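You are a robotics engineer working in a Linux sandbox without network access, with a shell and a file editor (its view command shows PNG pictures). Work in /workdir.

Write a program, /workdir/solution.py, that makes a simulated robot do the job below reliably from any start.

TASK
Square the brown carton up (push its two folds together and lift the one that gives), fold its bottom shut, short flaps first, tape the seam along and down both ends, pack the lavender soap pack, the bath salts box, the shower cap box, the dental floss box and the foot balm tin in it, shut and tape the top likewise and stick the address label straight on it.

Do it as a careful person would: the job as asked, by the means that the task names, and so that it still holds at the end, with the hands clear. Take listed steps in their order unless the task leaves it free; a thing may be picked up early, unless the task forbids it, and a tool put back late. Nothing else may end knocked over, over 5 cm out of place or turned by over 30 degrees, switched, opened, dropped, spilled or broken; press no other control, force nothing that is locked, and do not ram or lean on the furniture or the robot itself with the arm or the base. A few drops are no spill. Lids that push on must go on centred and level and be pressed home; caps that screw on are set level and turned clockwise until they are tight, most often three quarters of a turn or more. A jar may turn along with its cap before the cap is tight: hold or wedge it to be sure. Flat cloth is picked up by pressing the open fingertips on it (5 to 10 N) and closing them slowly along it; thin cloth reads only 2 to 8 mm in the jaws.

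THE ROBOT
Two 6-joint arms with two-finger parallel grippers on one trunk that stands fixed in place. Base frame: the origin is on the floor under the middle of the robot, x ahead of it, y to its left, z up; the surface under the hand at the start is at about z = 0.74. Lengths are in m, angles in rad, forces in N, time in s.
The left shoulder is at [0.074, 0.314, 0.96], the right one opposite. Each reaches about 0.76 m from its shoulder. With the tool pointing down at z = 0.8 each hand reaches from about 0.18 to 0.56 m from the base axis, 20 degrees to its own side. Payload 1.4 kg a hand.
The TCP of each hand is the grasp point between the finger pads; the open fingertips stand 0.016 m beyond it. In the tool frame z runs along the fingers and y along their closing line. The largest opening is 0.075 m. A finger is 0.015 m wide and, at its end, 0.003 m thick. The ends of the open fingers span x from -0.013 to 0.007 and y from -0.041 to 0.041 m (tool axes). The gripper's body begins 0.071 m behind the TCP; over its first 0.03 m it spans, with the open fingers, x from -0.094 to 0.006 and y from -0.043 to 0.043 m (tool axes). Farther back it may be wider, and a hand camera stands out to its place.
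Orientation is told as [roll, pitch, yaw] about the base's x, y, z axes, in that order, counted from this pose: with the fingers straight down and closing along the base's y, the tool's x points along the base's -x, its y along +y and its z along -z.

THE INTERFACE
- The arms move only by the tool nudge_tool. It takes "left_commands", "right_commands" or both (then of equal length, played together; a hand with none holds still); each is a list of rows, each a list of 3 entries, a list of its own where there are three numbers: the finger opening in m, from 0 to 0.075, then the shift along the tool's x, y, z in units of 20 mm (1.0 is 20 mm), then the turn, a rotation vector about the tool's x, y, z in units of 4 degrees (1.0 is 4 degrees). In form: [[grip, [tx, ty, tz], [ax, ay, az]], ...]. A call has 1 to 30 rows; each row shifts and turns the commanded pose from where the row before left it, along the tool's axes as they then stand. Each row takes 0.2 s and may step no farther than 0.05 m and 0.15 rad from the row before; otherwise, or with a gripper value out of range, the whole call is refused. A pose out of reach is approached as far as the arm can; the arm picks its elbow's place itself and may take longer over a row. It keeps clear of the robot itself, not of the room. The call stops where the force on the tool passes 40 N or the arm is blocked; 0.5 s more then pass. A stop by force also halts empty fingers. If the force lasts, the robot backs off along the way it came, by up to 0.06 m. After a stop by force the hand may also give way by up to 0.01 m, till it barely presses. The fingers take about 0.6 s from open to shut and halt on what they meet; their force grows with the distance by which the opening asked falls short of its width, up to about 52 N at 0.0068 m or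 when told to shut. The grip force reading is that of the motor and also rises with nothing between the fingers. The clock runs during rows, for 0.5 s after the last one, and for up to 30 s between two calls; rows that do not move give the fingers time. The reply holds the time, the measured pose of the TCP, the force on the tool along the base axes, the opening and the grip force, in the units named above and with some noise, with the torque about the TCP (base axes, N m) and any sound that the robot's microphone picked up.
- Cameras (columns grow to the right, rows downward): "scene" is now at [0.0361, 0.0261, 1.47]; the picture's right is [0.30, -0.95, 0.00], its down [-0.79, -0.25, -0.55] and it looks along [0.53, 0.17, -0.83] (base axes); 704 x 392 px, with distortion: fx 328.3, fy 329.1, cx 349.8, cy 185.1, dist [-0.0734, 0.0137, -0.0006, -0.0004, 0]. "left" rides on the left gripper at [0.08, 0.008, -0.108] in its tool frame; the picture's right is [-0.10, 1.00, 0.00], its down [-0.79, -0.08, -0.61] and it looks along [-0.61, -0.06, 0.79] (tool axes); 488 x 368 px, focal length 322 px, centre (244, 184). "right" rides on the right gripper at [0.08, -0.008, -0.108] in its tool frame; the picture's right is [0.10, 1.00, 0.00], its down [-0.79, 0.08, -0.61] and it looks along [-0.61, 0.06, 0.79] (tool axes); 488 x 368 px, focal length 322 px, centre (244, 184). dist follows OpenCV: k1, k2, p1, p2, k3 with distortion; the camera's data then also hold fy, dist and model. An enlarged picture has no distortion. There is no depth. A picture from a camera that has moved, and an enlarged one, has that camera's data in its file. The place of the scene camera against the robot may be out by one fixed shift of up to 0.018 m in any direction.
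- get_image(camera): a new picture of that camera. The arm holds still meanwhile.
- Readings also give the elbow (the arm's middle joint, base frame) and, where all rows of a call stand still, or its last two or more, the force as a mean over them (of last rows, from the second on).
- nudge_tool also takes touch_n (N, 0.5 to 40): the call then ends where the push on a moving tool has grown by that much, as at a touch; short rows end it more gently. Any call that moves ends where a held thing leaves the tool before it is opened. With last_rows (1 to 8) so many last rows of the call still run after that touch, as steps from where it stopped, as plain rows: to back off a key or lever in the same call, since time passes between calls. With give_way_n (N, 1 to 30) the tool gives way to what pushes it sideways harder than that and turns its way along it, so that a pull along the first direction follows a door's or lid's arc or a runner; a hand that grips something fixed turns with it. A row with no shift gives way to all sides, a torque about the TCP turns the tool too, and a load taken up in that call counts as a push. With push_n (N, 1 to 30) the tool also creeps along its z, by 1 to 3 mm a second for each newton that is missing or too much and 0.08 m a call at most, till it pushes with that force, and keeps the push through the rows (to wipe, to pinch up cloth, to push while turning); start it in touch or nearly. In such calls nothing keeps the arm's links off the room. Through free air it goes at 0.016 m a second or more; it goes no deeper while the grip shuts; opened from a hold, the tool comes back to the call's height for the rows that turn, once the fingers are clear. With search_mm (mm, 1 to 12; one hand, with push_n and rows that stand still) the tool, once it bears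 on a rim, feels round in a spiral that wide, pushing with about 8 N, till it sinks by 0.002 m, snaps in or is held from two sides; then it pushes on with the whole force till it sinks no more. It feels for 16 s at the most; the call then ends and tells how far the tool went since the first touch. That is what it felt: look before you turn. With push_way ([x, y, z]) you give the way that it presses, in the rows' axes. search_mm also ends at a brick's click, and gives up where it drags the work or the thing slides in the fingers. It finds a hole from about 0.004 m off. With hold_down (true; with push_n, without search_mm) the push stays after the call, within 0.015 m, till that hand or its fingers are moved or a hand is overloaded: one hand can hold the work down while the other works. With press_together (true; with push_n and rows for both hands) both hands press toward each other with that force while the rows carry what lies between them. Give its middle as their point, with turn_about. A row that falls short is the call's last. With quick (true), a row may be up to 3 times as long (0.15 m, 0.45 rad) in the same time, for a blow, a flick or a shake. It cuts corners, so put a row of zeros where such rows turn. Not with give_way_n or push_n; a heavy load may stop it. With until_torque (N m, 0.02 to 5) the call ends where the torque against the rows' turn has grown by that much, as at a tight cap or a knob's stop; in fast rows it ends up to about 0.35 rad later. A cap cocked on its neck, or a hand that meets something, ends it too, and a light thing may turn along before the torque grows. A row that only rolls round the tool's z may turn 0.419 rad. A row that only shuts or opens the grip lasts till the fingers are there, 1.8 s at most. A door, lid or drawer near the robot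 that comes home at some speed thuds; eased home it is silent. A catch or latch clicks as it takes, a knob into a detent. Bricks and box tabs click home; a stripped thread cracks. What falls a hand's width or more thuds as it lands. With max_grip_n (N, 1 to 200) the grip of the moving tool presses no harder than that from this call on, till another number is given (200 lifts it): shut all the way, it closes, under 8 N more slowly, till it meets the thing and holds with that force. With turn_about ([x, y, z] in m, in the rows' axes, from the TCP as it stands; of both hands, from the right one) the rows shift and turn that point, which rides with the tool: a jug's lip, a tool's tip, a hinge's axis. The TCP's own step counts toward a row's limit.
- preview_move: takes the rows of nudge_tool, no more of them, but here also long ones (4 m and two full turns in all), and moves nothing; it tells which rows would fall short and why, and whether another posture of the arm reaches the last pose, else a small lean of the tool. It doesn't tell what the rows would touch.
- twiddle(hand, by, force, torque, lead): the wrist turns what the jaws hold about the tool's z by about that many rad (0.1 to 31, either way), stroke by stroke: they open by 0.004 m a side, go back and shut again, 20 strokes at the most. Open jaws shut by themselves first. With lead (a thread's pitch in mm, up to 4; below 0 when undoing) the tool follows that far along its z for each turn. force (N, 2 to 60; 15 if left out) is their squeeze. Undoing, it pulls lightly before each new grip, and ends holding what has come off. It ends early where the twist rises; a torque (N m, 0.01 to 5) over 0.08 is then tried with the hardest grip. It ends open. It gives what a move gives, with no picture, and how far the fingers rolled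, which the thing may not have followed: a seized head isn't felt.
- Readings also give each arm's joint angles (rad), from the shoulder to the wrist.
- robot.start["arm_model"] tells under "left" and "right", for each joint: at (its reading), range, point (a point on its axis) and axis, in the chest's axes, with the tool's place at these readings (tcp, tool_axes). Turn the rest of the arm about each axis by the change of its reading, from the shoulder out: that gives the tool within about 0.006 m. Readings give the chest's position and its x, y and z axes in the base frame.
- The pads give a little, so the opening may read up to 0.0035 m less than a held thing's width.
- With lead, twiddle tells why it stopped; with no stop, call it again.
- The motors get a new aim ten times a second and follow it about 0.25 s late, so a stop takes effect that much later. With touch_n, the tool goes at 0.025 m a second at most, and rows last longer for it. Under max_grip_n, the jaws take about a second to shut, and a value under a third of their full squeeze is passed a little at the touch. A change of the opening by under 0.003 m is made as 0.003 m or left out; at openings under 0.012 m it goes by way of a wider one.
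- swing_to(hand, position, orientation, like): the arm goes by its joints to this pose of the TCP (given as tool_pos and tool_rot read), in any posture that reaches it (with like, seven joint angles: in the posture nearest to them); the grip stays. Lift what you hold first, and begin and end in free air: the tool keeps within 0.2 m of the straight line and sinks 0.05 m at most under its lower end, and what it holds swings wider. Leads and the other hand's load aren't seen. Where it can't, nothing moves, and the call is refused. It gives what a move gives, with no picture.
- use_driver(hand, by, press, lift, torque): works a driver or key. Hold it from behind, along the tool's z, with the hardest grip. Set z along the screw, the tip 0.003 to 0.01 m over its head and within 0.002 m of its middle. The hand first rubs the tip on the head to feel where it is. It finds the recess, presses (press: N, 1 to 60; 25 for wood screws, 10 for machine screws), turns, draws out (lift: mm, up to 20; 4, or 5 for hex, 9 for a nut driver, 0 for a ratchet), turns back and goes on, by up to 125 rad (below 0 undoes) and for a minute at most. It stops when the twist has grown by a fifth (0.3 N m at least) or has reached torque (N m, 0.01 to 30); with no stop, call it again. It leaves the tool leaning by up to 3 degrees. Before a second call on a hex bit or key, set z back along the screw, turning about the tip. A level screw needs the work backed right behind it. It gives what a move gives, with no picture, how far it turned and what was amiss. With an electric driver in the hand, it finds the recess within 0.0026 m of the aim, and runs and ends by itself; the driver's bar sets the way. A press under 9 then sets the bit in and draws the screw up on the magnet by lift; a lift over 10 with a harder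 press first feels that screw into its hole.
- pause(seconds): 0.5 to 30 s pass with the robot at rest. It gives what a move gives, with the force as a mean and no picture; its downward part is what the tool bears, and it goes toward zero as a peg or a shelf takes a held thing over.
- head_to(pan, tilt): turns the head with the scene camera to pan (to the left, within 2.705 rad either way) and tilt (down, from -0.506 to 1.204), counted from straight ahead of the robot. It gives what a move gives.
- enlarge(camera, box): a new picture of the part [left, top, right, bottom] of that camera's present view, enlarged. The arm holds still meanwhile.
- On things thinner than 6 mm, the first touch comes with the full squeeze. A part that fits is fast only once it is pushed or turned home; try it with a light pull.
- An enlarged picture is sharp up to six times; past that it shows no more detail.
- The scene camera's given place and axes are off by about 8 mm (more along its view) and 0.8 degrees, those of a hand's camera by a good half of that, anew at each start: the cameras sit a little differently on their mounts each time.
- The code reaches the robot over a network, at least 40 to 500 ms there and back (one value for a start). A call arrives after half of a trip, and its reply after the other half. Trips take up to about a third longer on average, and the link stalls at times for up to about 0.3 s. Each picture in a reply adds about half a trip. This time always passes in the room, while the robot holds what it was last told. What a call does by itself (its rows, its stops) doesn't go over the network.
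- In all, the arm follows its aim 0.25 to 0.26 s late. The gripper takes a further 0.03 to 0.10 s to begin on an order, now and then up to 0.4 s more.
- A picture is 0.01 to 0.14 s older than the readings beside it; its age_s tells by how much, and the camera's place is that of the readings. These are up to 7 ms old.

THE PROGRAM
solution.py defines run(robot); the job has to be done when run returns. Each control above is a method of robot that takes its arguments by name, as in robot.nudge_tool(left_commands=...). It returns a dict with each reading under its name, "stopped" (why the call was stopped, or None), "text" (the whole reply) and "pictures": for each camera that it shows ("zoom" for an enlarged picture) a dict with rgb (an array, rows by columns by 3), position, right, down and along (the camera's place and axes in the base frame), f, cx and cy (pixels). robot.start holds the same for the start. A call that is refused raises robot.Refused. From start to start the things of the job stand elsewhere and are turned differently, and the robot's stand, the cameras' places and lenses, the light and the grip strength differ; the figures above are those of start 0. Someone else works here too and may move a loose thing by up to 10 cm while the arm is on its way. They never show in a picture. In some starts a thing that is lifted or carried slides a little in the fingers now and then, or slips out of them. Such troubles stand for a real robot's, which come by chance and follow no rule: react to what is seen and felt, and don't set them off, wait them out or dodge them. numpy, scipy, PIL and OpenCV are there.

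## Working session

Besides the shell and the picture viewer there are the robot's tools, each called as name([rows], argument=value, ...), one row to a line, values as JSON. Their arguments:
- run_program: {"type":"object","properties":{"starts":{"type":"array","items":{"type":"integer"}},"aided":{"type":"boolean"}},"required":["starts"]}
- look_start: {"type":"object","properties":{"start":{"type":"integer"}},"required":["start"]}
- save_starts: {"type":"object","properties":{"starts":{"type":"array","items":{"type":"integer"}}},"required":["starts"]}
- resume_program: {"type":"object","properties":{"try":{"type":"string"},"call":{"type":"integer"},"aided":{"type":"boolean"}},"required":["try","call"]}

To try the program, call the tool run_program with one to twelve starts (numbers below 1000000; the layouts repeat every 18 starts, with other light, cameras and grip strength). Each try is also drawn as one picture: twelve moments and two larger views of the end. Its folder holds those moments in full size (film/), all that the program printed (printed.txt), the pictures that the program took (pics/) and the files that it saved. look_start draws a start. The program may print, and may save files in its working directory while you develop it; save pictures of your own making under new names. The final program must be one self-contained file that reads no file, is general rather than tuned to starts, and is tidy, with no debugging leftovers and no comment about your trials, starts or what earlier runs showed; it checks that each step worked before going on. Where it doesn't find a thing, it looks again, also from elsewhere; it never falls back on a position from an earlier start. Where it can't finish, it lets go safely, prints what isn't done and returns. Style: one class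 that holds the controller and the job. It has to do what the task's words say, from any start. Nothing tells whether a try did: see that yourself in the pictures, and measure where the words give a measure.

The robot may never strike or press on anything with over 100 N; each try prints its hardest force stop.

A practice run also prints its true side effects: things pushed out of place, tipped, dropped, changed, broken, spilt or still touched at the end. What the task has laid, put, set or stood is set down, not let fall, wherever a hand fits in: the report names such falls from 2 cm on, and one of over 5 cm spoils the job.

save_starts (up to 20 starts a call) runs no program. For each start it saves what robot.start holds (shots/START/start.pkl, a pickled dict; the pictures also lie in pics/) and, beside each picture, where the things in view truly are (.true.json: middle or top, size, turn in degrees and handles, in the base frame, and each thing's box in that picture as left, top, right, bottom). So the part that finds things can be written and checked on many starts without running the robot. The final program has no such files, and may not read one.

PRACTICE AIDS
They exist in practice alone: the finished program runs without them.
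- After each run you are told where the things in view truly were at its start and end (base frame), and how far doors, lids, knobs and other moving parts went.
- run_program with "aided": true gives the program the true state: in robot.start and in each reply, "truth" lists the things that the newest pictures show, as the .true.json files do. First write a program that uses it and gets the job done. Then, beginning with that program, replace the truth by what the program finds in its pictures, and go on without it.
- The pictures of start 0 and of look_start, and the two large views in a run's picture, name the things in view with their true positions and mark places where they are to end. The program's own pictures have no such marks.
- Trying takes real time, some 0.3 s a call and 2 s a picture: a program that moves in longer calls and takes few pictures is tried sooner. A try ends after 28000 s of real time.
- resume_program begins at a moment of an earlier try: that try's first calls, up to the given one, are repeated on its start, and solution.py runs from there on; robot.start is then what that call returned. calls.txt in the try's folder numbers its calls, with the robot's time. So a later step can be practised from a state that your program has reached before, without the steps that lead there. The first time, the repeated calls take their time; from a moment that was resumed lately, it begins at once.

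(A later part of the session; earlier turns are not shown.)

```bash
cd /workdir && cat src/a_head.py
```

```text
from contextlib import suppress
from functools import partial

import cv2
import numpy as np
from scipy.optimize import least_squares
from scipy.sparse.csgraph import dijkstra
from scipy.spatial.transform import Rotation

X, Y, Z = np.eye(3)
DEG = np.pi / 180
TABLE = 0.74
SIDE = {'left': 1, 'right': -1}
HANDS = tuple(SIDE)
OTHER = {'left': 'right', 'right': 'left'}
DOWN = np.diag([-1.0, 1.0, -1.0])

# Arm: link lengths, joint ranges, joint stiffness and the lead that overcomes each joint's friction.
UPPER_ARM, FOREARM, FOREARM_BEND = 0.264, np.hypot(0.245, 0.06), np.arctan2(0.06, 0.245)
WRIST_DROP, WRIST_TO_TCP = 0.074, np.array([0.044, 0.0, 0.1663])
Q_MIN = np.array([-2.583, -1.536, 0.035, -1.536, 0.035, -2.059])
Q_MAX = np.array([3.019, 2.059, 3.054, 1.536, 3.107, 2.059])
STIFFNESS = np.array([80.0, 80.0, 80.0, 10.0, 10.0, 10.0])
FRICTION_LEAD = np.array([0.005, 0.012, 0.009, 0.010, 0.007, 0.006])
# How far each joint's turn takes the arm, as compared with the first one's.
SWEEPS = np.array([1, 1, 0.8, 0.5, 0.4, 0.3])
# How far the six joints and the camera's mount (place, turn) are likely to be from what is read.
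ARM_ERRORS = np.array([0.016, 0.01, 0.016, 0.038, 0.02, 0.04] + [0.005] * 6)
POSTURE_ERRORS = np.array([0.014, 0.012, 0.016, 0.025, 0.025, 0.02])
TIP, OPEN = 0.016, 0.075

# Balls (x, y, z, radius) that fill the palm and one finger, in tool axes.
PALM = np.array([(-.044, 0, -.135, .033), (-.044, 0, -.105, .033), (-.075, 0, -.092, .02),
                 (.08, 0, -.114, .02), (.048, 0, -.116, .012), (.02, 0, -.116, .014)]
                + [(x, y, -.072, .015) for x in (-.009, -.032, -.056, -.079) for y in (-.029, .029)])
FINGER = np.array([(x, .011, -.054, .013) for x in (-.009, -.032, -.056, -.079)]
                  + [(-.007, .008, -.033, .01), (-.026, .008, -.033, .01), (-.045, .007, -.033, .009),
                     (-.005, .003, -.014, .007), (-.018, .003, -.014, .007), (-.031, .003, -.016, .007),
                     (-.003, .002, 0, .005), (-.015, .002, 0, .005), (-.003, .001, .012, .004)])
# An arm's balls by their numbers: upper arm, forearm, wrist, palm, camera, rail and the two fingers.
LIMBS = np.split(np.arange(56), (4, 12, 16, 19, 22, 30, 43))
FINGERTIPS = np.r_[LIMBS[6][-6:], LIMBS[7][-6:]]


class Trouble(Exception):
    """A step of the job did not work."""


# Geometry. Nearly all of it also works on arrays of points, angles and poses.

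def vec(*values):
    return np.stack(np.broadcast_arrays(*values), -1).astype(float)


def unit(v):
    return np.asarray(v, float) / np.linalg.norm(v, axis=-1, keepdims=True)


def from_rotvec(w):
    return Rotation.from_rotvec(np.reshape(w, (-1, 3))).as_matrix().reshape(np.shape(w) + (3,))


def rotvec(R):
    return Rotation.from_matrix(R.reshape(-1, 3, 3)).as_rotvec().reshape(R.shape[:-1])


def wrap(angle, period=360):
    return (angle + period / 2) % period - period / 2


def pose(p=(0, 0, 0), R=np.eye(3)):
    T = np.zeros(np.broadcast_shapes(np.shape(p)[:-1], R.shape[:-2]) + (4, 4))
    T[..., :3, :3], T[..., :3, 3], T[..., 3, 3] = R, p, 1
    return T


def moved(x, y, z):
    return pose(vec(x, y, z))


def spun(axis, degrees):
    return pose(R=from_rotvec(np.multiply.outer(degrees, axis) * DEG))


def flat_pose(x, y, yaw, z=TABLE):
    return moved(x, y, z) @ spun(Z, yaw)


def place(T):
    return T[..., :3, 3]


def yaw_of(T):
    return np.arctan2(T[..., 1, 0], T[..., 0, 0]) / DEG


def inv(T):
    return np.linalg.inv(T)


def apply(T, points):
    points = np.asarray(points, float)
    return points @ np.swapaxes(T[..., :3, :3], -1, -2) + (place(T) if points.ndim == 1 else place(T)[..., None, :])


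def raised(T, height):
    return moved(0, 0, height) @ T


def leaning(azimuth, tilt, spin=0):
    """A tool pose with the fingertips at the origin, leaning from straight down toward an azimuth."""
    return spun(Z, azimuth) @ spun(-Y, tilt) @ pose(R=DOWN) @ spun(-Z, spin) @ moved(0, 0, -TIP)


def between(start, end, share):
    share = np.asarray(share, float)[..., None]
    w = rotvec((inv(start) @ end)[..., :3, :3])
    return pose(place(start) + share * (place(end) - place(start)), start[..., :3, :3] @ from_rotvec(share * w))


def line(start, end, step=0.02, turn_step=0.1):
    """Poses along the straight way from start to end, without start."""
    change = inv(start) @ end
    count = np.ceil(max(np.linalg.norm(place(change)) / step, np.linalg.norm(rotvec(change[:3, :3])) / turn_step, 1))
    return between(start, end, np.arange(1, count + 1) / count)


def joined(*ways):
    """One way (..., poses, 4, 4) out of several, one after the other."""
    ways = [way[None] if way.ndim == 2 else way for way in ways]
    front = np.broadcast_shapes(*(way.shape[:-3] for way in ways))
    return np.concatenate([np.broadcast_to(way, front + way.shape[-3:]) for way in ways], -3)


def chain(hand, q):
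    """Points on the joint axes, the axes, the TCP and the tool axes for joint angles (..., 6)."""
    side, q = SIDE[hand], np.asarray(q, float)
    q0, q1, q2, q3, q4, q5 = (q[..., i, None] for i in range(6))
    out = np.cos(q0) * X - side * np.sin(q0) * Y
    across = np.cross(Z, out)

    def risen(angle):
        return np.sin(angle) * out + np.cos(angle) * Z

    base = vec(0.06, 0.3 * side, 0.96) + 0 * out
    shoulder = base + 0.02 * out
    elbow = shoulder + UPPER_ARM * risen(q1)
    knuckle = elbow + FOREARM * risen(q1 + q2 - FOREARM_BEND)
    up, ahead = risen(q1 + q2 + q3 - np.pi), risen(q1 + q2 + q3 - np.pi / 2)
    wrist = knuckle - WRIST_DROP * up
    yaw, roll = side * (q4 - np.pi / 2), side * q5
    back = np.cos(yaw) * up - np.sin(yaw) * across
    beside = np.cos(yaw) * across + np.sin(yaw) * up
    R = np.stack([-np.cos(roll) * ahead - np.sin(roll) * beside,
                  np.cos(roll) * beside - np.sin(roll) * ahead, -back], -1)
    points = np.stack([base, shoulder, elbow, knuckle, wrist, wrist], -2)
    axes = np.stack([-side * Z + 0 * out, across, across, across, side * ahead, side * back], -2)
    return points, axes, wrist + R @ WRIST_TO_TCP, R


def forward(hand, q):
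    return pose(*chain(hand, q)[2:])


def inverse(hand, T):
    """Joint angles for tool poses (..., 4, 4) and their least margin to a limit (below 0: out of reach)."""
    side, R = SIDE[hand], T[..., :3, :3]
    d = T[..., :3, 3] - R @ WRIST_TO_TCP - vec(0.06, 0.3 * side, 0.96)
    azimuth = np.arctan2(d[..., 1], d[..., 0])
    out = np.cos(azimuth)[..., None] * X + np.sin(azimuth)[..., None] * Y
    across = np.cross(Z, out)
    back = -R[..., 2]
    pitch = np.arctan2((back * out).sum(-1), back[..., 2])
    yaw = -np.arcsin(np.clip((back * across).sum(-1), -1, 1))
    roll = np.arctan2(-(R[..., 0] * across).sum(-1), (R[..., 1] * across).sum(-1))
    r = np.hypot(d[..., 0], d[..., 1]) - 0.02 + WRIST_DROP * np.sin(pitch)
    z = d[..., 2] + WRIST_DROP * np.cos(pitch)
    cosine = (r * r + z * z - UPPER_ARM ** 2 - FOREARM ** 2) / (2 * UPPER_ARM * FOREARM)
    bend = np.arccos(np.clip(cosine, -1, 1))
    q1 = np.arctan2(r, z) - np.arctan2(FOREARM * np.sin(bend), UPPER_ARM + FOREARM * np.cos(bend))
    q2 = bend + FOREARM_BEND
    wrist = wrap(pitch - q1 - q2 + np.pi, 2 * np.pi)
    q = np.stack([-side * azimuth, q1, q2, wrist, np.pi / 2 + side * yaw, side * roll], -1)
    margin = np.minimum(np.minimum(q - Q_MIN, Q_MAX - q).min(-1), bend - 0.25)
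    return q, margin - np.maximum(np.abs(cosine) - 1, 0)


def bend_for(hand, q, push):
    """How far the joints give under a push: a force, then its place on the tool, then a moment."""
    if push is None:
        return 0
    points, axes, tcp, R = chain(hand, q)
    size = push.shape[-1]
    at = tcp + (R @ (Z * TIP if size == 3 else push[..., 3:6])[..., None])[..., 0]
    torques = (np.cross(axes, at[..., None, :] - points) * push[..., None, :3]).sum(-1)
    return (torques + ((axes * push[..., None, 6:]).sum(-1) if size == 9 else 0)) / STIFFNESS


def hand_balls(opening):
    finger = FINGER + vec(0, opening / 2, 0, 0)
    return np.vstack([PALM, finger, finger * vec(1, -1, 1, 1)])


def arm_balls(hand, q, opening, extra=None):
    """Centres (..., n, 3) and radii of the balls that fill an arm and what it holds."""
    points, axes, tcp, R = chain(hand, q)
    shoulder, elbow, knuckle, wrist = (points[..., i, :] for i in range(1, 5))
    along = unit(knuckle - elbow)
    above = np.cos(FOREARM_BEND) * np.cross(along, axes[..., 2, :]) + np.sin(FOREARM_BEND) * along
    root, ahead = elbow + 0.06 * above, axes[..., 4, :] * SIDE[hand]
    balls = [(shoulder + (elbow - shoulder) * t, .045) for t in (.3, .55, .8, 1)]
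    balls += [(elbow + (knuckle - elbow) * t + 0.01 * above, r) for t, r in ((.22, .052), (.44, .044))]
    balls += [(root + (knuckle - root) * t, r)
              for t, r in ((.1, .048), (.3, .043), (.5, .04), (.7, .037), (.85, .037), (1, .042))]
    balls += [(wrist + .062 * ahead, .042), (wrist + .05 * ahead + .04 * unit(knuckle - wrist), .04),
              (wrist, .036), (wrist + .03 * ahead, .036)]
    local = np.vstack([hand_balls(opening)] + ([] if extra is None else [extra]))
    centres = tcp[..., None, :] + local[:, :3] @ np.swapaxes(R, -1, -2)
    return (np.concatenate([np.stack([c for c, _ in balls], -2), centres], -2),
            np.r_[[r for _, r in balls], local[:, 3]])


def ball_gap(centres, radii, others, sizes):
    a, b = centres.astype(np.float32), np.swapaxes(others, -1, -2).astype(np.float32)
    gaps = a @ (-2 * b)
    gaps += np.einsum('...i,...i', a, a)[..., None]
    gaps += np.einsum('...ij,...ij->...j', b, b)[..., None, :] + 1e-6
    np.sqrt(gaps, out=gaps)
    gaps -= (radii[:, None] + sizes).astype(np.float32)
    return gaps.reshape(gaps.shape[:-2] + (len(radii) * len(sizes),)).min(-1)


def commanded_gap(left, left_push, right, right_push):
    """The least gap between the arms as they are commanded in order to push. The robot refuses to let it close."""
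    balls = []
    for hand, poses, push in (('left', left, left_push), ('right', right, right_push)):
        q = inverse(hand, poses)[0]
        balls += arm_balls(hand, q + bend_for(hand, q, push), 0.03)
    return ball_gap(*balls).min(-1)


def block(low, high, T=np.eye(4)):
    """An obstacle: the pose of its middle and its half sizes."""
    low, high = vec(*low), vec(*high)
    return T @ pose((low + high) / 2), (high - low) / 2


def block_distance(obstacle, points):
    T, half = (np.asarray(part, np.float32) for part in obstacle)
    turn = np.swapaxes(T[..., :3, :3], -1, -2)
    local = turn @ np.swapaxes(np.asarray(points, np.float32), -1, -2) - turn @ T[..., :3, 3:]
    x, y, z = (np.abs(local[..., i, :]) - half[i] for i in range(3))
    outside = np.sqrt(np.maximum(x, 0) ** 2 + np.maximum(y, 0) ** 2 + np.maximum(z, 0) ** 2)
    return outside + np.minimum(np.maximum(np.maximum(x, y), z), 0)


CORNERS = np.array([(x, y, z) for x in (-1, 1) for y in (-1, 1) for z in (-1, 1)], float)
# The robot's own trunk: the plate that bears the arms, and the head's mast.
PLATE, MAST = block((-0.2, -0.41, 0.855), (0.15, 0.41, 0.895)), block((-0.1, -0.05, 0.89), (0.05, 0.05, 1.55))
# The robot refuses any command that takes these balls round a hand or a wrist into these parts of its trunk.
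HAND_GUARDS = np.array([(-0.025, 0, -0.05, 0.094), (0.086, 0, -0.117, 0.045)])
GUARDED = ([(block((-0.2, -0.418, 0.792), (0.151, 0.418, 0.852)), HAND_GUARDS),
            (PLATE, np.array([(*-WRIST_TO_TCP, 0.045)]))]
           + [(block((0.015, y - 0.045, 0.85), (0.105, y + 0.045, 0.963)), HAND_GUARDS) for y in (-0.3, 0.3)])

# Carton: inner length and width, card thickness, and for long and short flaps the hinge's distance from the middle.
# Its frame lies in its middle: x along the long walls, z toward the end that is worked on.
# The shear is the angle between the front wall and the left one: 2 degrees when flat, 90 when square.
LENGTH, WIDTH, CARD, FLAP = 0.22, 0.15, 0.0035, 0.076
HINGE, SLOT, FLAT = (0.0503, 0.0461), 0.003, 2.0
OVERBEND, SLIDING, PINCH_PRESS, PINCH_GRIP = 135.0, 8.0, 23.0, 15
TOUCH, FOLD_FORCE, FOLD_OPENING, GRIP_DEPTH = 0.057, 3.7, 0.062, 0.027
FOLDING_RANGES = [(52, 65), (12, 32)] * 2
FRONT, RIGHT, BACK, LEFT = range(4)
UPPER, LOWER = range(2)


def wall_frame(shear, wall):
    """The middle of a wall's inner face: x along the wall, y inward."""
    if wall % 2:
        return spun(Z, 90 * wall - 90) @ moved(LENGTH / 2, 0, 0) @ spun(Z, shear)
    return spun(Z, 90 * wall) @ pose(-WIDTH / 2 * vec(np.cos(shear * DEG), np.sin(shear * DEG), 0))


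def flap_frame(shear, wall, angle, end=UPPER):
    """The middle of a flap's hinge: x along it, z toward the flap's edge. The angle counts inward."""
    return wall_frame(shear, wall) @ spun(Y, 180 * end) @ moved(0, -CARD / 2, HINGE[wall % 2]) @ spun(-X, angle)


def carton_panels(shear, flaps=np.zeros((2, 4))):
    """The four walls, the upper flaps and the lower flaps as blocks."""
    halves = [LENGTH / 2, WIDTH / 2] * 2
    walls = [block((-half - 0.001, -CARD, -HINGE[i % 2]), (half + 0.001, 0, HINGE[i % 2]), wall_frame(shear, i))
             for i, half in enumerate(halves)]
    return walls + [block((SLOT - half, -CARD / 2, 0), (half - SLOT, CARD / 2, FLAP),
                          flap_frame(shear, i, flaps[end][i], end))
                    for end in (UPPER, LOWER) for i, half in enumerate(halves)]


def standing(x, y, yaw, tilt=90.0, lift=0.0):
    """The carton's frame when it stands on its lower flaps, or, while flat, leans at a tilt from the table."""
    height = (HINGE[0] + FLAP) * np.sin(tilt * DEG) + (CARD + WIDTH / 2 * np.sin(FLAT * DEG)) * np.cos(tilt * DEG)
    return flat_pose(x, y, yaw, TABLE + height + lift) @ spun(X, 90 - tilt)


def lying(x, y, yaw):
    return standing(x, y, yaw, 0.0)


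def carton_points(carton, shear):
    """Points spread over the walls and the straight flaps."""
    grid = vec(np.linspace(-0.5, 0.25, 4)[:, None], 0, np.linspace(-0.126, 0.126, 7)).reshape(-1, 3)
    return np.concatenate([apply(carton @ wall_frame(shear, wall), grid * ((LENGTH, WIDTH)[wall % 2], 0, 1))
                           for wall in range(4)], -2)


def corners_of(blocks):
    return np.concatenate([apply(T, CORNERS * half) for T, half in blocks], -2)


def rim_of(T, half):
    """Points on the edges of a block."""
    steps = np.linspace(-1, 1, 5)
    grid = vec(steps[:, None, None], steps[:, None], steps).reshape(-1, 3)
    return apply(T, grid[(np.abs(grid) == 1).sum(1) > 1] * half)


def seam_of(carton):
    """The middle of the upper seam: x along it, toward the end that lies away from the robot and to its right."""
    return carton @ moved(0, 0, HINGE[0] + CARD / 2) @ spun(Z, 180 * (carton[..., 0, 0] < carton[..., 1, 0]))


def contact(side, opening):
    """The fingertip that bears on the flat carton in a pinch, in tool axes."""
    return vec(0.003, -np.sign(side) * opening / 2, TIP)


def short_hinge(carton, hand):
    """The frame of the upright short flap on a hand's side."""
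    return carton @ spun(Z, 180 * (carton[..., 1, 0] * SIDE[hand] < 0)) @ flap_frame(90.0, RIGHT, 0.0)
< truncated lines 341-407 >
....018, 0.04), 0.048
SHUTTING, HOLD_DOWN, HOLD_OPENING, LEAST_CREASE = 17.0, 13.0, 0.04, 33
# Where a lower long flap is gripped at its end; the ranges of a grip on a free edge and of the tipped carton's place.
CORNER_GRIP = 0.089
TIPPING_RANGES = [(-0.08, 0.08), (-1, 1), SKEWS, (0.3, 0.55), (-0.28, 0.15), (-120, 120)]
# How far from its middle the carton rubs on the table, as a mean.
SWING = 0.115


def pressing(surface, x, y, *lean):
    """The half open tool with its lower fingertip on a level surface."""
    T = leaning(*lean)
    return surface @ moved(x, y, 0.001 + HOLD_OPENING / 2 * np.abs(T[..., 2, 1])) @ T


def apart(T, other, per_degree=0.002):
    """How far two places of the carton are apart, with their turns counted in."""
    turn = np.abs(wrap(yaw_of(T) - yaw_of(other), 180))
    return np.linalg.norm(place(T - other), axis=-1) + per_degree * turn


def edgewise(T):
    """How much a pressing finger is like a blade. That digs into card and takes it along when it leaves."""
    return np.maximum(np.abs(T[..., 2, 1]) - 0.57, 0)


def lifted(T, times=1):
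    """A tool pose drawn back along the fingers and upward."""
    return raised(T @ moved(0, 0, -0.018 * times), 0.012 * times)


def around(grasp):
    """The poses from which a hand comes to a grasp, and to which it lifts what it has taken."""
    return joined(lifted(grasp, HOVER), raised(grasp, vec(0, 0.04, 0.08)))


def carrying(along, tilt):
    """A grasp for moving the gun on the table, with the camera over the handle."""
    return moved(along, HANDLE_Y, 0.007) @ leaning(0, tilt)


def corner_grip(wall, end, height, tilt):
    """The tool at one end of a long flap, reaching in through the slot between the flaps."""
    return flap_frame(90.0, wall, 0.0) @ flap_grip(end * CORNER_GRIP, height, end, 180 - tilt)


def roller_push(seam, along, upward):
    force = np.multiply(seam[..., :3, 0], along[..., None]) + upward[..., None] * Z
    return np.concatenate(np.broadcast_arrays(force, apply(inv(TAPING), ROLLER)), -1)


def counter_push(seam, along, down):
    """The push of the hand that holds the carton down while the roller pushes it along."""
    return -0.5 * seam[..., :3, 0] * along[..., None] - down * Z


def gun_at(seam, x, z, pitch):
    """The gun with its roller's axis at x, z in the seam's plane and its head pitched down."""
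    return seam @ moved(x, 0, z) @ spun(Y, pitch) @ spun(X, 90) @ pose(-ROLLER)


# The goods with their sizes, and the two rows in which they are packed: each thing's place along the carton.
GOODS = {'lavender soap pack': vec(0.075, 0.05, 0.028), 'bath salts box': vec(0.07, 0.045, 0.038),
         'shower cap box': vec(0.062, 0.045, 0.022), 'dental floss box': vec(0.05, 0.045, 0.02),
         'foot balm tin': vec(0.051, 0.051, 0.025)}
ROWS = [{'lavender soap pack': 0.048, 'bath salts box': -0.05},
        {'shower cap box': 0.066, 'dental floss box': -0.072, 'foot balm tin': -0.006}]
ROW = 0.037
# Place and tilt of the grasp; turn, lean and pitch of the thing as it is set down; where its way in begins.
PACKING_RANGES = [(-0.6, 0.6), (-20, 42), (-8, 8), (0, 18), (-10, 10), (-0.07, 0.07), (-0.05, 0.02), (-35, 5), (-1, 1)]
GOODS_GRIP, HOVER = 12, 2.7
GOODS_PLACES = [(0.25, 0.55), (0, 0.6), (-180, 180)]


def box_of(size):
    return block(size * (-0.5, -0.5, 0), size * (0.5, 0.5, 1))


def balls_of(grasp, size=None):
    """Balls, in tool axes, that fill the gun or a thing of a size."""
    balls = GUN_BALLS if size is None else vec(vec(-0.2, 0.2) * size[0], 0, size[2] / 2, 0.03)
    return np.column_stack([apply(inv(grasp), balls[:, :3]), balls[:, 3]])


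def floor_of(carton):
    """The middle of the upright carton's floor: x along it, y away from the left shoulder."""
    away = ((place(carton) - vec(0.06, 0.3, 0)) * carton[..., :3, 1]).sum(-1)
    return carton @ moved(0, 0, CARD / 2 - HINGE[1]) @ spun(Z, 180 * (away < 0))


def goods_grasp(size, along, tilt):
    return moved(along * (size[0] - 0.05), 0, min(size[2] - 0.014, 0.024)) @ leaning(0, tilt) @ moved(0.002, 0, 0)


def turned_grasp(size, turn, along, tilt, step=180):
    """A grasp on one of the goods, turned about it in steps, or freely if it is round."""
    return spun(Z, turn if size[0] == size[1] else step * np.round(turn / step)) @ goods_grasp(size, along, tilt)


def way_in(carton, size, spot, shares, spin, lean, pitch, start_x, start_y, start_lean, flip):
    """The poses of one of the goods on its way from above the flaps (share 1) to its place (share 0)."""
    turn = spun(Z, spin) @ spun(X, lean + start_lean * shares) @ spun(Y, pitch) @ spun(Z, 180 * (flip > 0))
    lift = (np.abs(turn[..., 2, :2]) * size[:2] / 2).sum(-1) + 0.185 * shares
    return floor_of(carton) @ moved(spot + start_x * shares, ROW + start_y * shares, lift) @ turn


# Address label: x along it, away from the end that sticks out of the feeder; how deep the fingers take that end.
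LABEL, LABEL_DEPTH, FEEDER_TOP = vec(0.114, 0.076), 0.014, 0.075
FEEDER = [block((-0.034, -0.06, 0), (0.085, 0.06, FEEDER_TOP)), block((-0.057, -0.038, 0.07), (0, 0.038, FEEDER_TOP))]
# The hand's azimuth and side, the label's pitch as it is taken and as it is laid, and its turn on the carton.
LABELLING_RANGES = [(-80, 80), (-1, 1), (3, 30), (15, 50), (-1, 1)]


def label_place(carton, turn, azimuth):
    """Where the label goes: along the seam and mostly on the flap on the hand's side."""
    return seam_of(carton) @ spun(Z, 180 * (turn > 0)) @ moved(0, -0.028 * np.sign(azimuth), 0)


def label_grip(azimuth, side, pitch, back=0.0, height=0.0):
    """The tool at the label's free end, in the label's frame, with that end bent up by a pitch."""
    sine = np.sin(azimuth * DEG)
    tip = moved(-0.01 * np.abs(sine), -0.022 * sine, 0) @ leaning(azimuth, 90, 90 * np.sign(side)) @ moved(0.003, 0, 0)
    return moved(LABEL_DEPTH - LABEL[0] / 2 - back, 0, height) @ spun(Y, pitch) @ tip


# The workplace, in a frame at the column's corner on the table: x into the niche, y along the column's face.
TABLE_FRONT, TABLE_LEFT, TABLE_RIGHT, TABLE_BACK = -0.325, 0.41, -0.81, 0.22
FURNITURE = [block((0, 0, -0.1), (0.7, TABLE_LEFT, 1.5)), block((-0.012, -0.012, 0.3), (0.7, TABLE_LEFT, 1.5)),
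             block((-0.06, 0.28, 0.3), (0, 0.46, 1.5)),
             block((-1.5, -1.5, -1), (1, TABLE_RIGHT, 1.5)), block((TABLE_BACK, -1, 0), (0.7, 0, 0.35))]
# Its lines at table height (x + iy), with the table to their left: beyond them it is brighter (0) or warmer (1).
TABLE_LINES = [(0.01j, 0.4j, 16, 0), (0.3, 0.01, 12, 0), (TABLE_LEFT * 1j - 0.01, TABLE_LEFT * 1j - 0.31, 8, 1),
               (TABLE_FRONT + 0.4j, TABLE_FRONT - 0.8j, 16, 1), (TABLE_RIGHT * 1j - 0.3, TABLE_RIGHT * 1j + 0.4, 8, 1)]


def ring(x, y, z, radius, count=24):
    angles = np.arange(count) * 2 * np.pi / count
    return vec(x + radius * np.cos(angles), y + radius * np.sin(angles), z)


def box_points(size):
    return corners_of([box_of(size)])


def hull_of(name, size):
    """Points of the hull of one of the goods that lies so as to have a size."""
    if name != 'foot balm tin':
        return box_points(size)
    tin = np.vstack([ring(0, 0, z * size.min(), size[0] / 2) for z in (-0.5, 0.5)])
    return (tin if size[0] == size[1] else tin[:, [0, 2, 1]]) + size[2] / 2 * Z


# How the things look: hue and its spread, saturations to try (brightnesses, for the label), points of their hull.
LOOKS = {'carton': (38, 14, (0.22, 0.3), box_points(vec(LENGTH + WIDTH + 0.002, 2 * (HINGE[0] + FLAP), 0.008))),
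         'gun': (-148, 18, (0.3, 0.42), np.vstack([corners_of([block((-.151, -.028, .017), (-.025, -.008, .045))]),
                                                    ring(0.036, 0.008, 0.052, 0.036)])),
         'handle': (-148, 18, (0.3, 0.42), corners_of([block((-0.063, -0.01, 0.017), (0.063, 0.01, 0.045))])),
         'label': (0, 180, (1.25, 1.6, 2.1, 2.7), box_points(vec(*LABEL, 0)) + FEEDER_TOP * Z),
         'lavender soap pack': (-87, 30, (0.2, 0.3), None),
         'shower cap box': (-23, 26, (0.2, 0.3), None),
         'foot balm tin': (22, 15, (0.5, 0.75), None),
         'dental floss box': (124, 28, (0.2, 0.3), None),
         'bath salts box': (176, 19, (0.25, 0.4), None)}
SHAPES = {'gun': GUN_BLOCKS, 'label': FEEDER}
THINGS = [*SHAPES, *GOODS]


def balanced(rgb):
    """A picture without its camera's colour cast."""
    some = rgb[::3, ::3]
    tints = np.log(some + 3.0) - np.log(some + 3.0).mean(-1, keepdims=True)
    grey = (np.abs(tints).max(-1) < 0.16) & (some.max(-1) < 250) & (some.min(-1) > 20)
    return (rgb / np.exp(np.median(np.vstack([tints[grey], np.zeros((200, 3))]), 0))).astype(np.float32)


def colours(rgb):
    """Hue, saturation and brightness, all from the logarithms of the three channels."""
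    r, g, b = np.moveaxis(np.log(cv2.GaussianBlur(rgb, (0, 0), 0.7) + 3), -1, 0)
    tint = r - (g + b) / 2 + 0.866j * (g - b)
    return np.angle(tint, deg=True), np.abs(tint), (r + g + b) / 3


def fit_hull(picture, pixels, shape):
    """The pose on the table at which a convex shape covers some pixels, the misfit, and the share in plain view."""
    top, eye, ways = TABLE + shape[:, 2].max(), place(picture['pose']), ring(0, 0, 0, 1, 48)
    reach = on_level(picture, pixels, top) @ ways.T
    ends = pixels[reach.argmax(0)]
    outward = unit(project(picture, on_level(picture, ends, top) + 0.002 * ways) - ends)
    plain = sample(picture['clear'], ends[:, None] + outward[:, None] * vec(2, 4)[:, None]).min(1) > 0.99
    spots = np.tile(np.r_[on_level(picture, pixels, top).mean(0)[:2], 0], (360, 1))
    levers = np.column_stack([ways[:, :2], np.ones(48)])
    for scale in (1, 0.02, 0.008, 0.004, 0.002):
        points = apply(flat_pose(spots[:, 0], spots[:, 1], np.arange(360) - 180), shape) - eye
        miss = reach.max(0) - ((eye + points * (top - eye[2]) / points[..., 2:]) @ ways.T).max(1) - spots[:, 2:]
        weights = np.where(plain | (miss > 0), 1, 0.002) / (1 + (miss / scale) ** 2)
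        normal = np.einsum('ni,ij,ik->njk', weights, levers, levers) + np.diag([0.01, 0.01, 12])
        spots += np.linalg.solve(normal, ((weights * miss) @ levers - 12 * spots * Z)[..., None])[..., 0]
    misfit = (np.minimum(np.abs(miss), 0.03) * (plain | (miss > 0))).sum(1) / max(plain.sum(), 1)
    misfit += np.abs(spots[:, 2]) / 2
    best = misfit.argmin()
    return flat_pose(*spots[best, :2], best - 180), misfit[best], plain.mean()


def camera_pose(picture):
    axes = Rotation.from_matrix(np.column_stack([picture[k] for k in ('right', 'down', 'along')])).as_matrix()
    return pose(picture['position'], axes)


def project(picture, points):
    """Pixels (0 is the middle of the first one) of points in the base frame."""
    p = apply(inv(picture['pose']), points)
    x, y = (p[..., i] / np.maximum(p[..., 2], 0.01) for i in (0, 1))
    return np.stack([picture['cx'] + picture['f'] * x, picture['cy'] + picture['f'] * y], -1) - 0.5


def rays(picture, pixels):
    d = (np.asarray(pixels, float) + 0.5 - (picture['cx'], picture['cy'])) / picture['f']
    return unit(np.concatenate([d, np.ones_like(d[..., :1])], -1) @ picture['pose'][:3, :3].T)


def on_level(picture, pixels, z):
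    d, eye = rays(picture, pixels), picture['pose'][:3, 3]
    return eye + d * (z - eye[2]) / d[..., 2:]


def sample(image, pixels, outside=0):
    pixels = np.asarray(pixels, np.float32)
    return cv2.remap(image, pixels[..., 0], pixels[..., 1], cv2.INTER_LINEAR, borderValue=[outside] * 4)


def silhouette(picture, blocks, scale=1):
    mask = np.zeros(np.array(picture['rgb'].shape[:2]) * scale, np.uint8)
    for T, half in blocks:
        corners = (project(picture, apply(T, CORNERS * half)) + 0.5) * scale - 0.5
        cv2.fillConvexPoly(mask, cv2.convexHull(np.clip(corners * 8, -1e6, 1e6).astype(np.int32)), 255, shift=3)
    return mask


def outline(picture, blocks, spacing=0.008):
    """Points on the outline of some blocks: the block's number, the point in it, and the outward way in the picture."""
    numbers, points, normals, pixels = [], [], [], []
    for number, (T, half) in enumerate(blocks):
        eye = apply(inv(T), picture['pose'][:3, 3])
        for axis in np.flatnonzero(half > 0.005):
            b, c = (axis + 1) % 3, (axis + 2) % 3
            for sb, sc in ((1, 1), (1, -1), (-1, 1), (-1, -1)):
                if (sb * eye[b] > half[b]) == (sc * eye[c] > half[c]):
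                    continue
                local = np.zeros((int(2 * half[axis] / spacing) + 1, 3))
                local[:, axis] = np.linspace(0.003 - half[axis], half[axis] - 0.003, len(local))
                local[:, b], local[:, c] = sb * half[b], sc * half[c]
                at = project(picture, apply(T, local))
                way = unit(at[-1] - at[0] + 1e-9)
                normal = vec(way[1], -way[0])
                normal *= np.sign(normal @ (at.mean(0) - project(picture, T[:3, 3])))
                numbers += [number] * len(local)
                points += list(local)
                normals += [normal] * len(local)
                pixels += list(at)
    numbers, points, normals, pixels = map(np.array, (numbers, points, normals, pixels))
    beyond = pixels[:, None] + normals[:, None] * vec(1.0, 2.5, 4.5)[:, None]
    keep = sample(silhouette(picture, blocks, 2), beyond * 2 + 0.5).max(1) < 128
    return numbers[keep], points[keep], normals[keep], pixels[keep]


def card_map(rgb):
    """How much each pixel looks like brown card, from 0 to 1."""
    r, g, b = np.moveaxis(cv2.GaussianBlur(rgb, (0, 0), 0.6), -1, 0)
    total = r + g + b + 6
    warmth = (r - b) / total
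    hue = (g - b) / np.maximum(r - b, 1)
    return (np.clip((warmth - 0.05) / 0.07, 0, 1) * np.clip((0.36 - warmth) / 0.05, 0, 1)
            * np.clip((0.33 - np.abs(hue - 0.55)) / 0.1, 0, 1)).astype(np.float32)


def find_edges(picture, pixels, normals, reach):
    """Looks along the normals for the place where card ends. Gives the offsets and which of them count."""
    along = np.arange(-reach - 4, reach + 4.01, 0.5)
    sideways = normals[:, ::-1] * (1, -1)
    grid = pixels[:, None] + normals[:, None] * along[:, None]
    card = sum(sample(picture['card'], grid + k * sideways[:, None]) for k in (-1.5, 0, 1.5)) / 3
    clear = sample(picture['clear'], grid)
    total, hidden = np.cumsum(card, 1), np.cumsum(clear < 0.99, 1)
    score = (2 * total[:, 8:-8] - total[:, :-16] - total[:, 16:]) / 8
    score *= hidden[:, 16:] == hidden[:, :-16]
    best = (score - 0.3 * np.abs(along[8:-8]) / (reach + 2)).argmax(1)
    rows = np.arange(len(best))
    offset = along[8:-8][best] + 0.25
    near = pixels[:, None] + normals[:, None] * (offset[:, None] + np.arange(-3, 3.01, 0.5))[..., None]
    warm = sum(sample(picture['warm'], near + k * sideways[:, None]) for k in (-1.5, 0, 1.5))
    drop = np.maximum(warm[:, :-1] - warm[:, 1:], 0) ** 2
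    offset += drop @ np.arange(-2.75, 3, 0.5) / (drop.sum(1) + 1e-6)
    return offset, score[rows, best] > 0.5
```

```bash
cd /workdir && sed -n 338,410p src/a_head.py; cat src/b_motion.py
```

```text
def short_hinge(carton, hand):
    """The frame of the upright short flap on a hand's side."""
    return carton @ spun(Z, 180 * (carton[..., 1, 0] * SIDE[hand] < 0)) @ flap_frame(90.0, RIGHT, 0.0)


def folder(carton, hand, angle, first_tilt, last_tilt, gap=0.0):
    """The short flap on a hand's side at an angle, and the tool with both fingertips on its back."""
    hinge = short_hinge(carton, hand)
    tilt = first_tilt + (last_tilt - first_tilt) * np.clip((angle - 85) / 60, 0, 1)
    point = place(spun(-X, angle) @ moved(0, -0.008 - gap, TOUCH))
    return hinge @ spun(-X, angle), hinge @ pose(point) @ leaning(90, tilt) @ moved(0.003, 0, 0.006)


def glide(keys, counts):
    """Values that go straight from each key (a list of numbers) to the next, in so many steps."""
    keys = [vec(*key) for key in keys]
    keys = [key[None] if key.ndim == 1 else key for key in keys]
    keys = np.broadcast_arrays(*keys)
    parts = [a + (b - a) * np.arange(1, n + 1)[:, None] / n for a, b, n in zip(keys, keys[1:], counts) if n]
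    return np.moveaxis(np.concatenate(parts, -2), -1, 0)


def rest_after(peak):
    """The angle that a flap keeps after it was bent to a peak."""
    return 0.68 * peak - 9.5


def flap_grip(along, depth, side, skew):
    """The tool in a flap's frame, with the fingertips so deep over its edge. side's sign puts the camera."""
    return moved(along, 0, FLAP - depth) @ leaning(90 + 90 * np.sign(side), skew)


def off_flap(skew, distance=0.05):
    """The shift that takes a tool, which leans along a flap, straight off its edge."""
    return moved(-distance * np.sin(skew * DEG), 0, -distance * np.cos(skew * DEG))


# How far the hand may lean along a flap before its body meets the flap's edge.
SKEWS = (-26, 63)
# The grips by which the carton can be dragged: a hand, a long wall, and the place, side and skew on its flap.
DRAGGERS = [(hand, wall) for hand in HANDS for wall in (FRONT, BACK)]
DRAG_GRIPS = vec(*np.meshgrid(np.linspace(-0.08, 0.08, 7), (-1, 1), np.linspace(*SKEWS, 8))).reshape(-1, 3)


def placed(T, blocks):
    return [(T @ B, half) for B, half in blocks]


# Tape gun, lying on its side: x along the handle toward the head, z up from the table.
ROLL, ROLL_RADIUS = vec(0.036, 0.008, 0.031), 0.054
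ROLLER, ROLLER_RADIUS = vec(0.1415, -0.0505, 0.031), 0.012
HANDLE_Y, HANDLE_WIDTH, TAPE_WIDTH = -0.0178, 0.022, 0.048
GUN_BLOCKS = [block((-.1535, -.029, 0), (-.03, -.007, .047)), block((-.018, -.046, 0), (.09, .062, .058)),
              block((.09, -.0625, 0), (.1535, -.015, .058))]
GUN_BALLS = np.array([(x, HANDLE_Y, .029, .02) for x in (-.138, -.11, -.08, -.05)]
                     + [(.036 + .04 * np.cos(a), .008 + .04 * np.sin(a), z, .018)
                        for a in np.arange(10) * np.pi / 5 for z in (.014, .044)]
                     + [(x, y, z, .014) for x, y in ((.1415, -.0505), (.11, -.036)) for z in (.012, .031, .048)])
# To tape with the gun, the hand takes it with the camera over the roll.
TAPING = moved(-0.036, HANDLE_Y, 0.007) @ leaning(0, 15, 180)
CARRYING_RANGES = [(-0.09, -0.055), (10, 45)]

# The roller's distance from the carton's middle on an end wall, the tape's length down it, the pitch that cuts.
ROLLED, TAIL, LAST_TAIL, CUTTING = LENGTH / 2 + CARD + ROLLER_RADIUS, 0.05, 0.057, 66.0
# Pitches of the gun and the place where the left hand changes its hold; then the left hand's two holds.
TAPING_RANGES = [(85, 105), (65, 100), (-0.01, 0.05), (60, 90), (22, 38), (22, 38),
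                 (-0.08, -0.04), (20, 48), (-0.082, 0.04), (-110, 30), (20, 55), (40, 220)]
ALONG_WALL, ALONG_TOP, GENTLY = 6.0, 8.0, 2.6
# How far the hand may be steered off its way; the room that the far end of the handle needs beside the left forearm.
TRIMS, HANDLE_ROOM = vec(0.04, 0.018, 0.04), 0.048
SHUTTING, HOLD_DOWN, HOLD_OPENING, LEAST_CREASE = 17.0, 13.0, 0.04, 33
# Where a lower long flap is gripped at its end; the ranges of a grip on a free edge and of the tipped carton's place.
CORNER_GRIP = 0.089
class Packer:
    """Controls the two arms and does the packing job."""

    def __init__(self, robot):
        self.robot = robot
        self.mishaps = Trouble, robot.Refused, ValueError, LookupError, cv2.error
        self.state = dict(robot.start)
        self.random = np.random.default_rng(0)
        self.room = {'robot': [PLATE, MAST], 'table': [block((-1, -2, 0), (2, 2, TABLE))]}
        self.table, self.overview, self.failures = None, None, 0
        self.rolling, self.sounds, self.bearing = None, [], 0
        self.things, self.homes, self.packed, self.sizes, self.weight = {}, {}, {}, dict(GOODS), 1.0
        self.carton, self.shear, self.flaps = None, FLAT, np.zeros((2, 4))
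        self.stands, self.turnable = [], None
        self.opening = {hand: self.state[hand + '_grip_width'] for hand in HANDS}
        self.carried, self.held, self.load = (dict.fromkeys(HANDS) for _ in range(3))
        self.errors = {'scene': np.zeros(6), 'left': np.zeros(12), 'right': np.zeros(12)}
        self.mounts = {hand: inv(self.read_pose(hand)) @ camera_pose(self.state['pictures'][hand]) for hand in HANDS}
        self.trims = {hand: np.zeros(6) for hand in HANDS}
        self.aim, self.command, self.lead, self.astray = {}, {}, {}, set()
        for hand in HANDS:
            self.restart(hand)

    # ---------------------------------------------------------------- arm control

    def read_pose(self, hand):
        axes = Rotation.from_euler('xyz', self.state[hand + '_tool_rot']).as_matrix() @ DOWN
        return pose(self.state[hand + '_tool_pos'], axes)

    def joint_error(self, hand):
        """How far the links truly stand from what the motors read: fixed offsets and the first joint's play."""
        return self.errors[hand][:6] + self.trims[hand] - vec(0.6 * self.lead[hand][0], 0, 0, 0, 0, 0)

    def trim(self, hand, errors):
        """Sets the further joint errors that hold in the present posture."""
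        self.aim[hand], self.trims[hand] = self.aim[hand] + errors - self.trims[hand], errors

    def joints(self, hand):
        return inverse(hand, self.read_pose(hand))[0] + self.joint_error(hand)

    def tool(self, hand):
        return forward(hand, self.joints(hand))

    def tip(self, hand):
        return apply(self.tool(hand), Z * TIP)

    def aimed(self, hand):
        return forward(hand, self.aim[hand])

    def force(self, hand, point=Z * TIP):
        """The force on a point of the tool, from how far each joint is bent away from its command."""
        q = inverse(hand, self.read_pose(hand))[0]
        points, axes, tcp, R = chain(hand, q)
        bent = q - inverse(hand, self.command[hand])[0] + self.lead[hand] + bend_for(hand, q, self.load[hand])
        levers = np.cross(axes, tcp + R @ point - points) / (STIFFNESS * FRICTION_LEAD)[:, None]
        return np.linalg.lstsq(levers, bent / FRICTION_LEAD, rcond=None)[0]

    def restart(self, hand):
        """Takes the measured pose as the commanded one, as the robot does after a stop."""
        self.command[hand], self.lead[hand] = self.read_pose(hand), np.zeros(6)
        self.aim[hand] = self.joints(hand)

    def synchronise(self, hand):
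        """Tells the robot the commanded pose outright, since rows only add to it. The hand has to be in free air."""
        T = self.command[hand]
        angles = Rotation.from_matrix(T[:3, :3] @ DOWN).as_euler('xyz')
        self.state.update(self.robot.swing_to(hand=hand, position=place(T).tolist(), orientation=angles.tolist(),
                                              like=self.state[hand + '_joint angles']))
        self.astray.discard(hand)

    def catch_up(self, hand):
        """Goes on from where the arm truly stands, after the robot has cut rows short."""
        self.restart(hand)
        self.rows_for(hand, [(self.aim[hand], self.opening[hand], None)])
        with suppress(self.robot.Refused):
            self.synchronise(hand)

    def rows_for(self, hand, steps):
        """Rows for steps of (joint angles, opening, force to push with), with friction and load fed forward."""
        rows = []
        for q, opening, push in steps:
            change = q - self.aim[hand]
            self.lead[hand] = np.clip(self.lead[hand] + 6 * change, -FRICTION_LEAD, FRICTION_LEAD)
            bend = bend_for(hand, q, push) + bend_for(hand, q, self.load[hand])
            motors = q - self.joint_error(hand) + self.lead[hand] + bend
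            goal = forward(hand, np.clip(motors, Q_MIN + 0.01, Q_MAX - 0.01))
            parts = []
            for T in line(self.command[hand], goal, 0.049, 0.148):
                step = inv(self.command[hand]) @ T
                parts.append([float(np.clip(opening, 0, OPEN)), (step[:3, 3] / 0.02).tolist(),
                              (rotvec(step[:3, :3]) / (4 * DEG)).tolist()])
                self.command[hand] = T
            rows.append(parts)
            self.aim[hand], self.opening[hand] = q, opening
        return rows

    def play(self, steps, **options):
        """Plays joint steps for one hand or both together."""
        count = max(map(len, steps.values()))
        parts = {hand: self.rows_for(hand, s + s[-1:] * (count - len(s))) for hand, s in steps.items()}
        self.dcheck()
        rows = {hand: [] for hand in steps}
        for k in range(count):
            longest = max(len(parts[hand][k]) for hand in steps)
            for hand in steps:
                part = parts[hand][k]
                rows[hand] += part + [[part[-1][0], [0, 0, 0], [0, 0, 0]]] * (longest - len(part))
        for first in range(0, max(map(len, rows.values())), 30):
            commands = {hand + '_commands': r[first:first + 30] for hand, r in rows.items()}
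            self.state.update(self.robot.nudge_tool(**commands, **options))
            self.dwatch()
            self.astray.update(hand for hand in rows if f'{hand} hand out of reach' in self.state['text'])
            if self.state['stopped']:
                for hand in HANDS:
                    self.restart(hand)
                raise Trouble(f"the arm was stopped: {self.state['stopped']}")

    def steps(self, hand, poses, opening=None, push=None):
        q, margin = inverse(hand, np.array(poses))
        if margin.min() < -0.15:
            raise Trouble(f'the {hand} hand cannot reach that far')
        pushes = push if np.ndim(push) == 2 else [push] * len(q)
        return [(one, self.opening[hand] if opening is None else opening, push) for one, push in zip(q, pushes)]

    def follow(self, hand, poses, opening=None, push=None, **options):
        self.play({hand: self.steps(hand, poses, opening, push)}, **options)

    def grip(self, hand, opening, **options):
        self.follow(hand, [self.aimed(hand)] * 2, opening, **options)

    def move(self, hand, goal, step=0.02, opening=None, push=None, **options):
        """Moves one hand in a straight line."""
        self.follow(hand, line(self.aimed(hand), goal, step), opening, push, **options)

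    # ---------------------------------------------------------------- way finding

    def clearance(self, hand, q, ignore=(), opening=None, other=True, more=(), held=None):
        """Least distance of the arm at joint angles (..., 6) from the room, from more blocks and from the other arm."""
        shape = self.opening[hand] if opening is None else opening, self.held[hand] if held is None else held
        centres, radii = arm_balls(hand, q, *shape)
        centres, least = centres.astype(np.float32), np.full(centres.shape[:-2], 1.0)
        if 'tips' in ignore:
            centres, radii = np.delete(centres, FINGERTIPS, -2), np.delete(radii, FINGERTIPS)
        for name, blocks in {**self.room, 'more': more}.items():
            first = 4 if name == 'robot' else 0
            for obstacle in () if name in ignore else blocks:
                least = np.minimum(least, (block_distance(obstacle, centres[..., first:, :]) - radii[first:]).min(-1))
        read = forward(hand, q - self.errors[hand][:6])
        for obstacle, guards in GUARDED:
            least = np.minimum(least, (block_distance(obstacle, apply(read, guards[:, :3])) - guards[:, 3]).min(-1))
        least = np.minimum(least, ball_gap(centres[..., 16:, :], radii[16:], centres[..., :10, :], radii[:10]) + 0.01)
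        if other is not False:
            mate = OTHER[hand]
            other = self.aim[mate] if other is True else other
            truly = ball_gap(centres, radii, *arm_balls(mate, other, self.opening[mate], self.held[mate]))
            as_read = ball_gap(*arm_balls(hand, q - self.errors[hand][:6], shape[0]),
                               *arm_balls(mate, other - self.errors[mate][:6], self.opening[mate]))
            least = np.minimum(least, np.minimum(truly, as_read + 0.002) - 0.01)
        return least

    def rate(self, hand, ways, ignore=('tips',), push=None, **options):
        """How much room each of some ways (..., poses, 4, 4) leaves: to obstacles, and to joint limits (a tenth)."""
        q, margin = inverse(hand, ways)
        room = np.minimum(margin / 10, self.clearance(hand, q, ignore, **options))
        if push is not None:
            q = q + bend_for(hand, q, push)
            limits = np.minimum(q - Q_MIN, Q_MAX - q).min(-1) / 10
            options.update(more=(), held=np.empty((0, 4)))
            room = np.minimum(np.minimum(room, limits), self.clearance(hand, q, set(self.room) - {'robot'}, **options))
        return room.min(-1)

    def free_space(self, points, ignore=()):
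        """How far points (..., poses, n, 3) stay from the things on the table."""
        return np.min([block_distance(obstacle, points).min((-1, -2)) for name, blocks in self.room.items()
                       for obstacle in blocks if name != 'table' and name not in ignore], 0)

    def search(self, rating, ranges, enough=-np.inf):
        """The numbers within their ranges that rate best, and that rate. It tries anew while that is not enough.

        Clouds of random trials move toward their best members and shrink; the worse half is dropped now and then.
        """
        low, high = np.array(ranges, float).T
        best, best_rate = None, -np.inf

        def rated(trials):
            nonlocal best, best_rate
            numbers = low + trials.reshape(-1, len(low)) * (high - low)
            rates = rating(*numbers.T[..., None])
            if rates.max() > best_rate:
                best, best_rate = numbers[rates.argmax()], rates.max()
            return rates.reshape(trials.shape[:-1])

        for _ in range(3):
            trials = self.random.random((3, 192, len(low)))
            middles = np.vstack(trials)[np.argsort(-np.concatenate([rated(part) for part in trials]))[:12], None]
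            spreads = np.full(middles.shape, 0.18)
            for k in range(6 + len(low)):
                size = 192 // len(middles)
                trials = np.clip(middles + spreads * self.random.normal(size=(len(middles), size, len(low))), 0, 1)
                rates = rated(trials)
                elite = np.take_along_axis(trials, np.argsort(-rates)[:, :size // 5, None], 1)
                weights = np.log((size // 5 + 0.5) / np.arange(1, size // 5 + 1))[None]
                weights /= weights.sum()
                spreads = np.sqrt(0.6 * spreads ** 2 + 0.4 * weights @ (elite - middles) ** 2)
                middles = weights @ elite
                if (k + 1) % (2 + len(low) // 6) == 0:
                    kept = np.argsort(-rates.max(1))[:max(len(middles) // 2, 1)]
                    middles, spreads = middles[kept], spreads[kept]
            if best_rate >= enough:
                break
        return best, best_rate

    def demand(self, rate, purpose):
        if rate < -0.006 - 0.001 * self.failures:
            raise Trouble(f'there is no room to {purpose}')

    def way_out(self, hand, q, ignore):
        """Joint angles that lead as directly as can be from a tight place to where there is room."""
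        way = [q]
        while len(way) < 7 and (room := self.clearance(hand, way[-1], ignore)) < 0.03:
            trials = way[-1] + vec(0.015, 0.03, 0.045)[:, None, None] * unit(self.random.normal(size=(400, 6))) / SWEEPS
            within = np.minimum(trials - Q_MIN, Q_MAX - trials).min(-1) > 0.02
            gains = (self.clearance(hand, trials, ignore) - room) * within / vec(1, 2, 3)[:, None]
            best = gains.min(0).argmax()
            if gains[:, best].min() < 0.0008:
                break
            way.append(trials[-1, best])
        return way

    def plan(self, hand, start, goal, ignore=(), gap=0.025):
        """A way through joint space that keeps clear of everything (two trees grown toward each other)."""
        ends = np.array([start, goal])
        end_gaps = np.minimum(self.clearance(hand, ends, ignore), gap) - 0.002

        def free(a, b):
            count = int(np.abs((b - a) * SWEEPS).max() / 0.02) + 2
            q = np.linspace(a, b, count)
            away = np.abs((q[:, None] - ends) * SWEEPS).max(-1)
            needed = np.minimum((end_gaps + 0.08 * away).min(-1), gap)
            return all((self.clearance(hand, q[i::3], ignore) >= needed[i::3]).all() for i in range(min(3, count)))

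        if free(start, goal):
            return [start, goal]
        trees = [([start], [None]), ([goal], [None])]
        low = np.maximum(ends.min(0) - 0.9, Q_MIN + vec(.1, .1, .5, .1, .1, .1))
        high = np.minimum(ends.max(0) + 0.9, Q_MAX - 0.1)

        def nearest(tree, q):
            return int(np.linalg.norm((np.array(tree[0]) - q) * SWEEPS, axis=1).argmin())

        def branch(tree, i):
            return [] if i is None else branch(tree, tree[1][i]) + [tree[0][i]]

        for attempt in range(1500):
            tree, mate = trees[attempt % 2], trees[1 - attempt % 2]
            wish = self.random.uniform(low, high)
            i = nearest(tree, wish)
            reach = wish - tree[0][i]
            new = tree[0][i] + reach * min(1, self.random.uniform(0.05, 0.4) / np.linalg.norm(reach * SWEEPS))
            if not free(tree[0][i], new):
                continue
            tree[0].append(new)
            tree[1].append(i)
            j = nearest(mate, new)
            if free(new, mate[0][j]):
                way = branch(tree, len(tree[0]) - 1) + branch(mate, j)[::-1]
                way = way[::-1] if attempt % 2 else way
                for _ in range(25):
                    if len(way) > 2:
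                        a, b = sorted(self.random.choice(len(way) - 1, 2, replace=False))
                        p, q = (way[k] + (way[k + 1] - way[k]) * self.random.random() for k in (a, b))
                        if free(p, q):
                            way = way[:a + 1] + [p, q] + way[b + 1:]
                return way
        if gap < 0.005:
            raise Trouble(f'there is no free way for the {hand} arm')
        return self.plan(hand, start, goal, ignore, gap / 2)

    def travel(self, hand, goal, opening=None, ignore=(), pace=1.0):
        """Takes the hand to a pose through free air."""
        q, margin = inverse(hand, goal)
        if margin < -0.1:
            raise Trouble(f'the {hand} hand cannot reach that far')
        q, opening = np.clip(q, Q_MIN + 0.02, Q_MAX - 0.02), self.opening[hand] if opening is None else opening
        self.trim(hand, np.zeros(6))
        for _ in range(3):
            if hand in self.astray:
                self.catch_up(hand)
            self.opening[hand] = max(opening, self.opening[hand])
            self.room['carton'] = self.panels()
            try:
                out, back = self.way_out(hand, self.aim[hand], ignore), self.way_out(hand, q, ignore)
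                way = out[:-1] + self.plan(hand, out[-1], back[-1], ignore) + back[-2::-1]
            finally:
                del self.room['carton']
            fine = np.vstack([np.linspace(a, b, 40) for a, b in zip(way, way[1:])])
            _, _, tcp, R = chain(hand, fine)
            rows = np.r_[0, np.cumsum(np.maximum(np.linalg.norm(np.diff(tcp, axis=0), axis=1) / 0.04,
                                                 np.linalg.norm(np.diff(R, axis=0), axis=(1, 2)) / 0.18))] / pace
            marks = rows[-1] - np.r_[np.linspace(rows[-1], 1, int(rows[-1]) + 1)[1:], 0.4, 0.1, 0]
            path = np.column_stack([np.interp(marks, rows, column) for column in fine.T])
            self.play({hand: [(one, opening, None) for one in path]})
            miss = np.abs((self.joints(hand) - q) / FRICTION_LEAD).max()
            print('~', r1((self.joints(hand) - q) / FRICTION_LEAD, 1), end='') if miss > 2.5 else 0
            if miss < 9:
                if miss > 3.5 or hand in self.astray:
                    with suppress(self.robot.Refused):
                        self.synchronise(hand)
                    print('~~', r1((self.joints(hand) - q) / FRICTION_LEAD, 1), end='')
                return
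            print('?desync', hand, r1(self.joints(hand) - q))
            self.astray.add(hand)
        raise Trouble(f'the {hand} arm does not follow its command')
```

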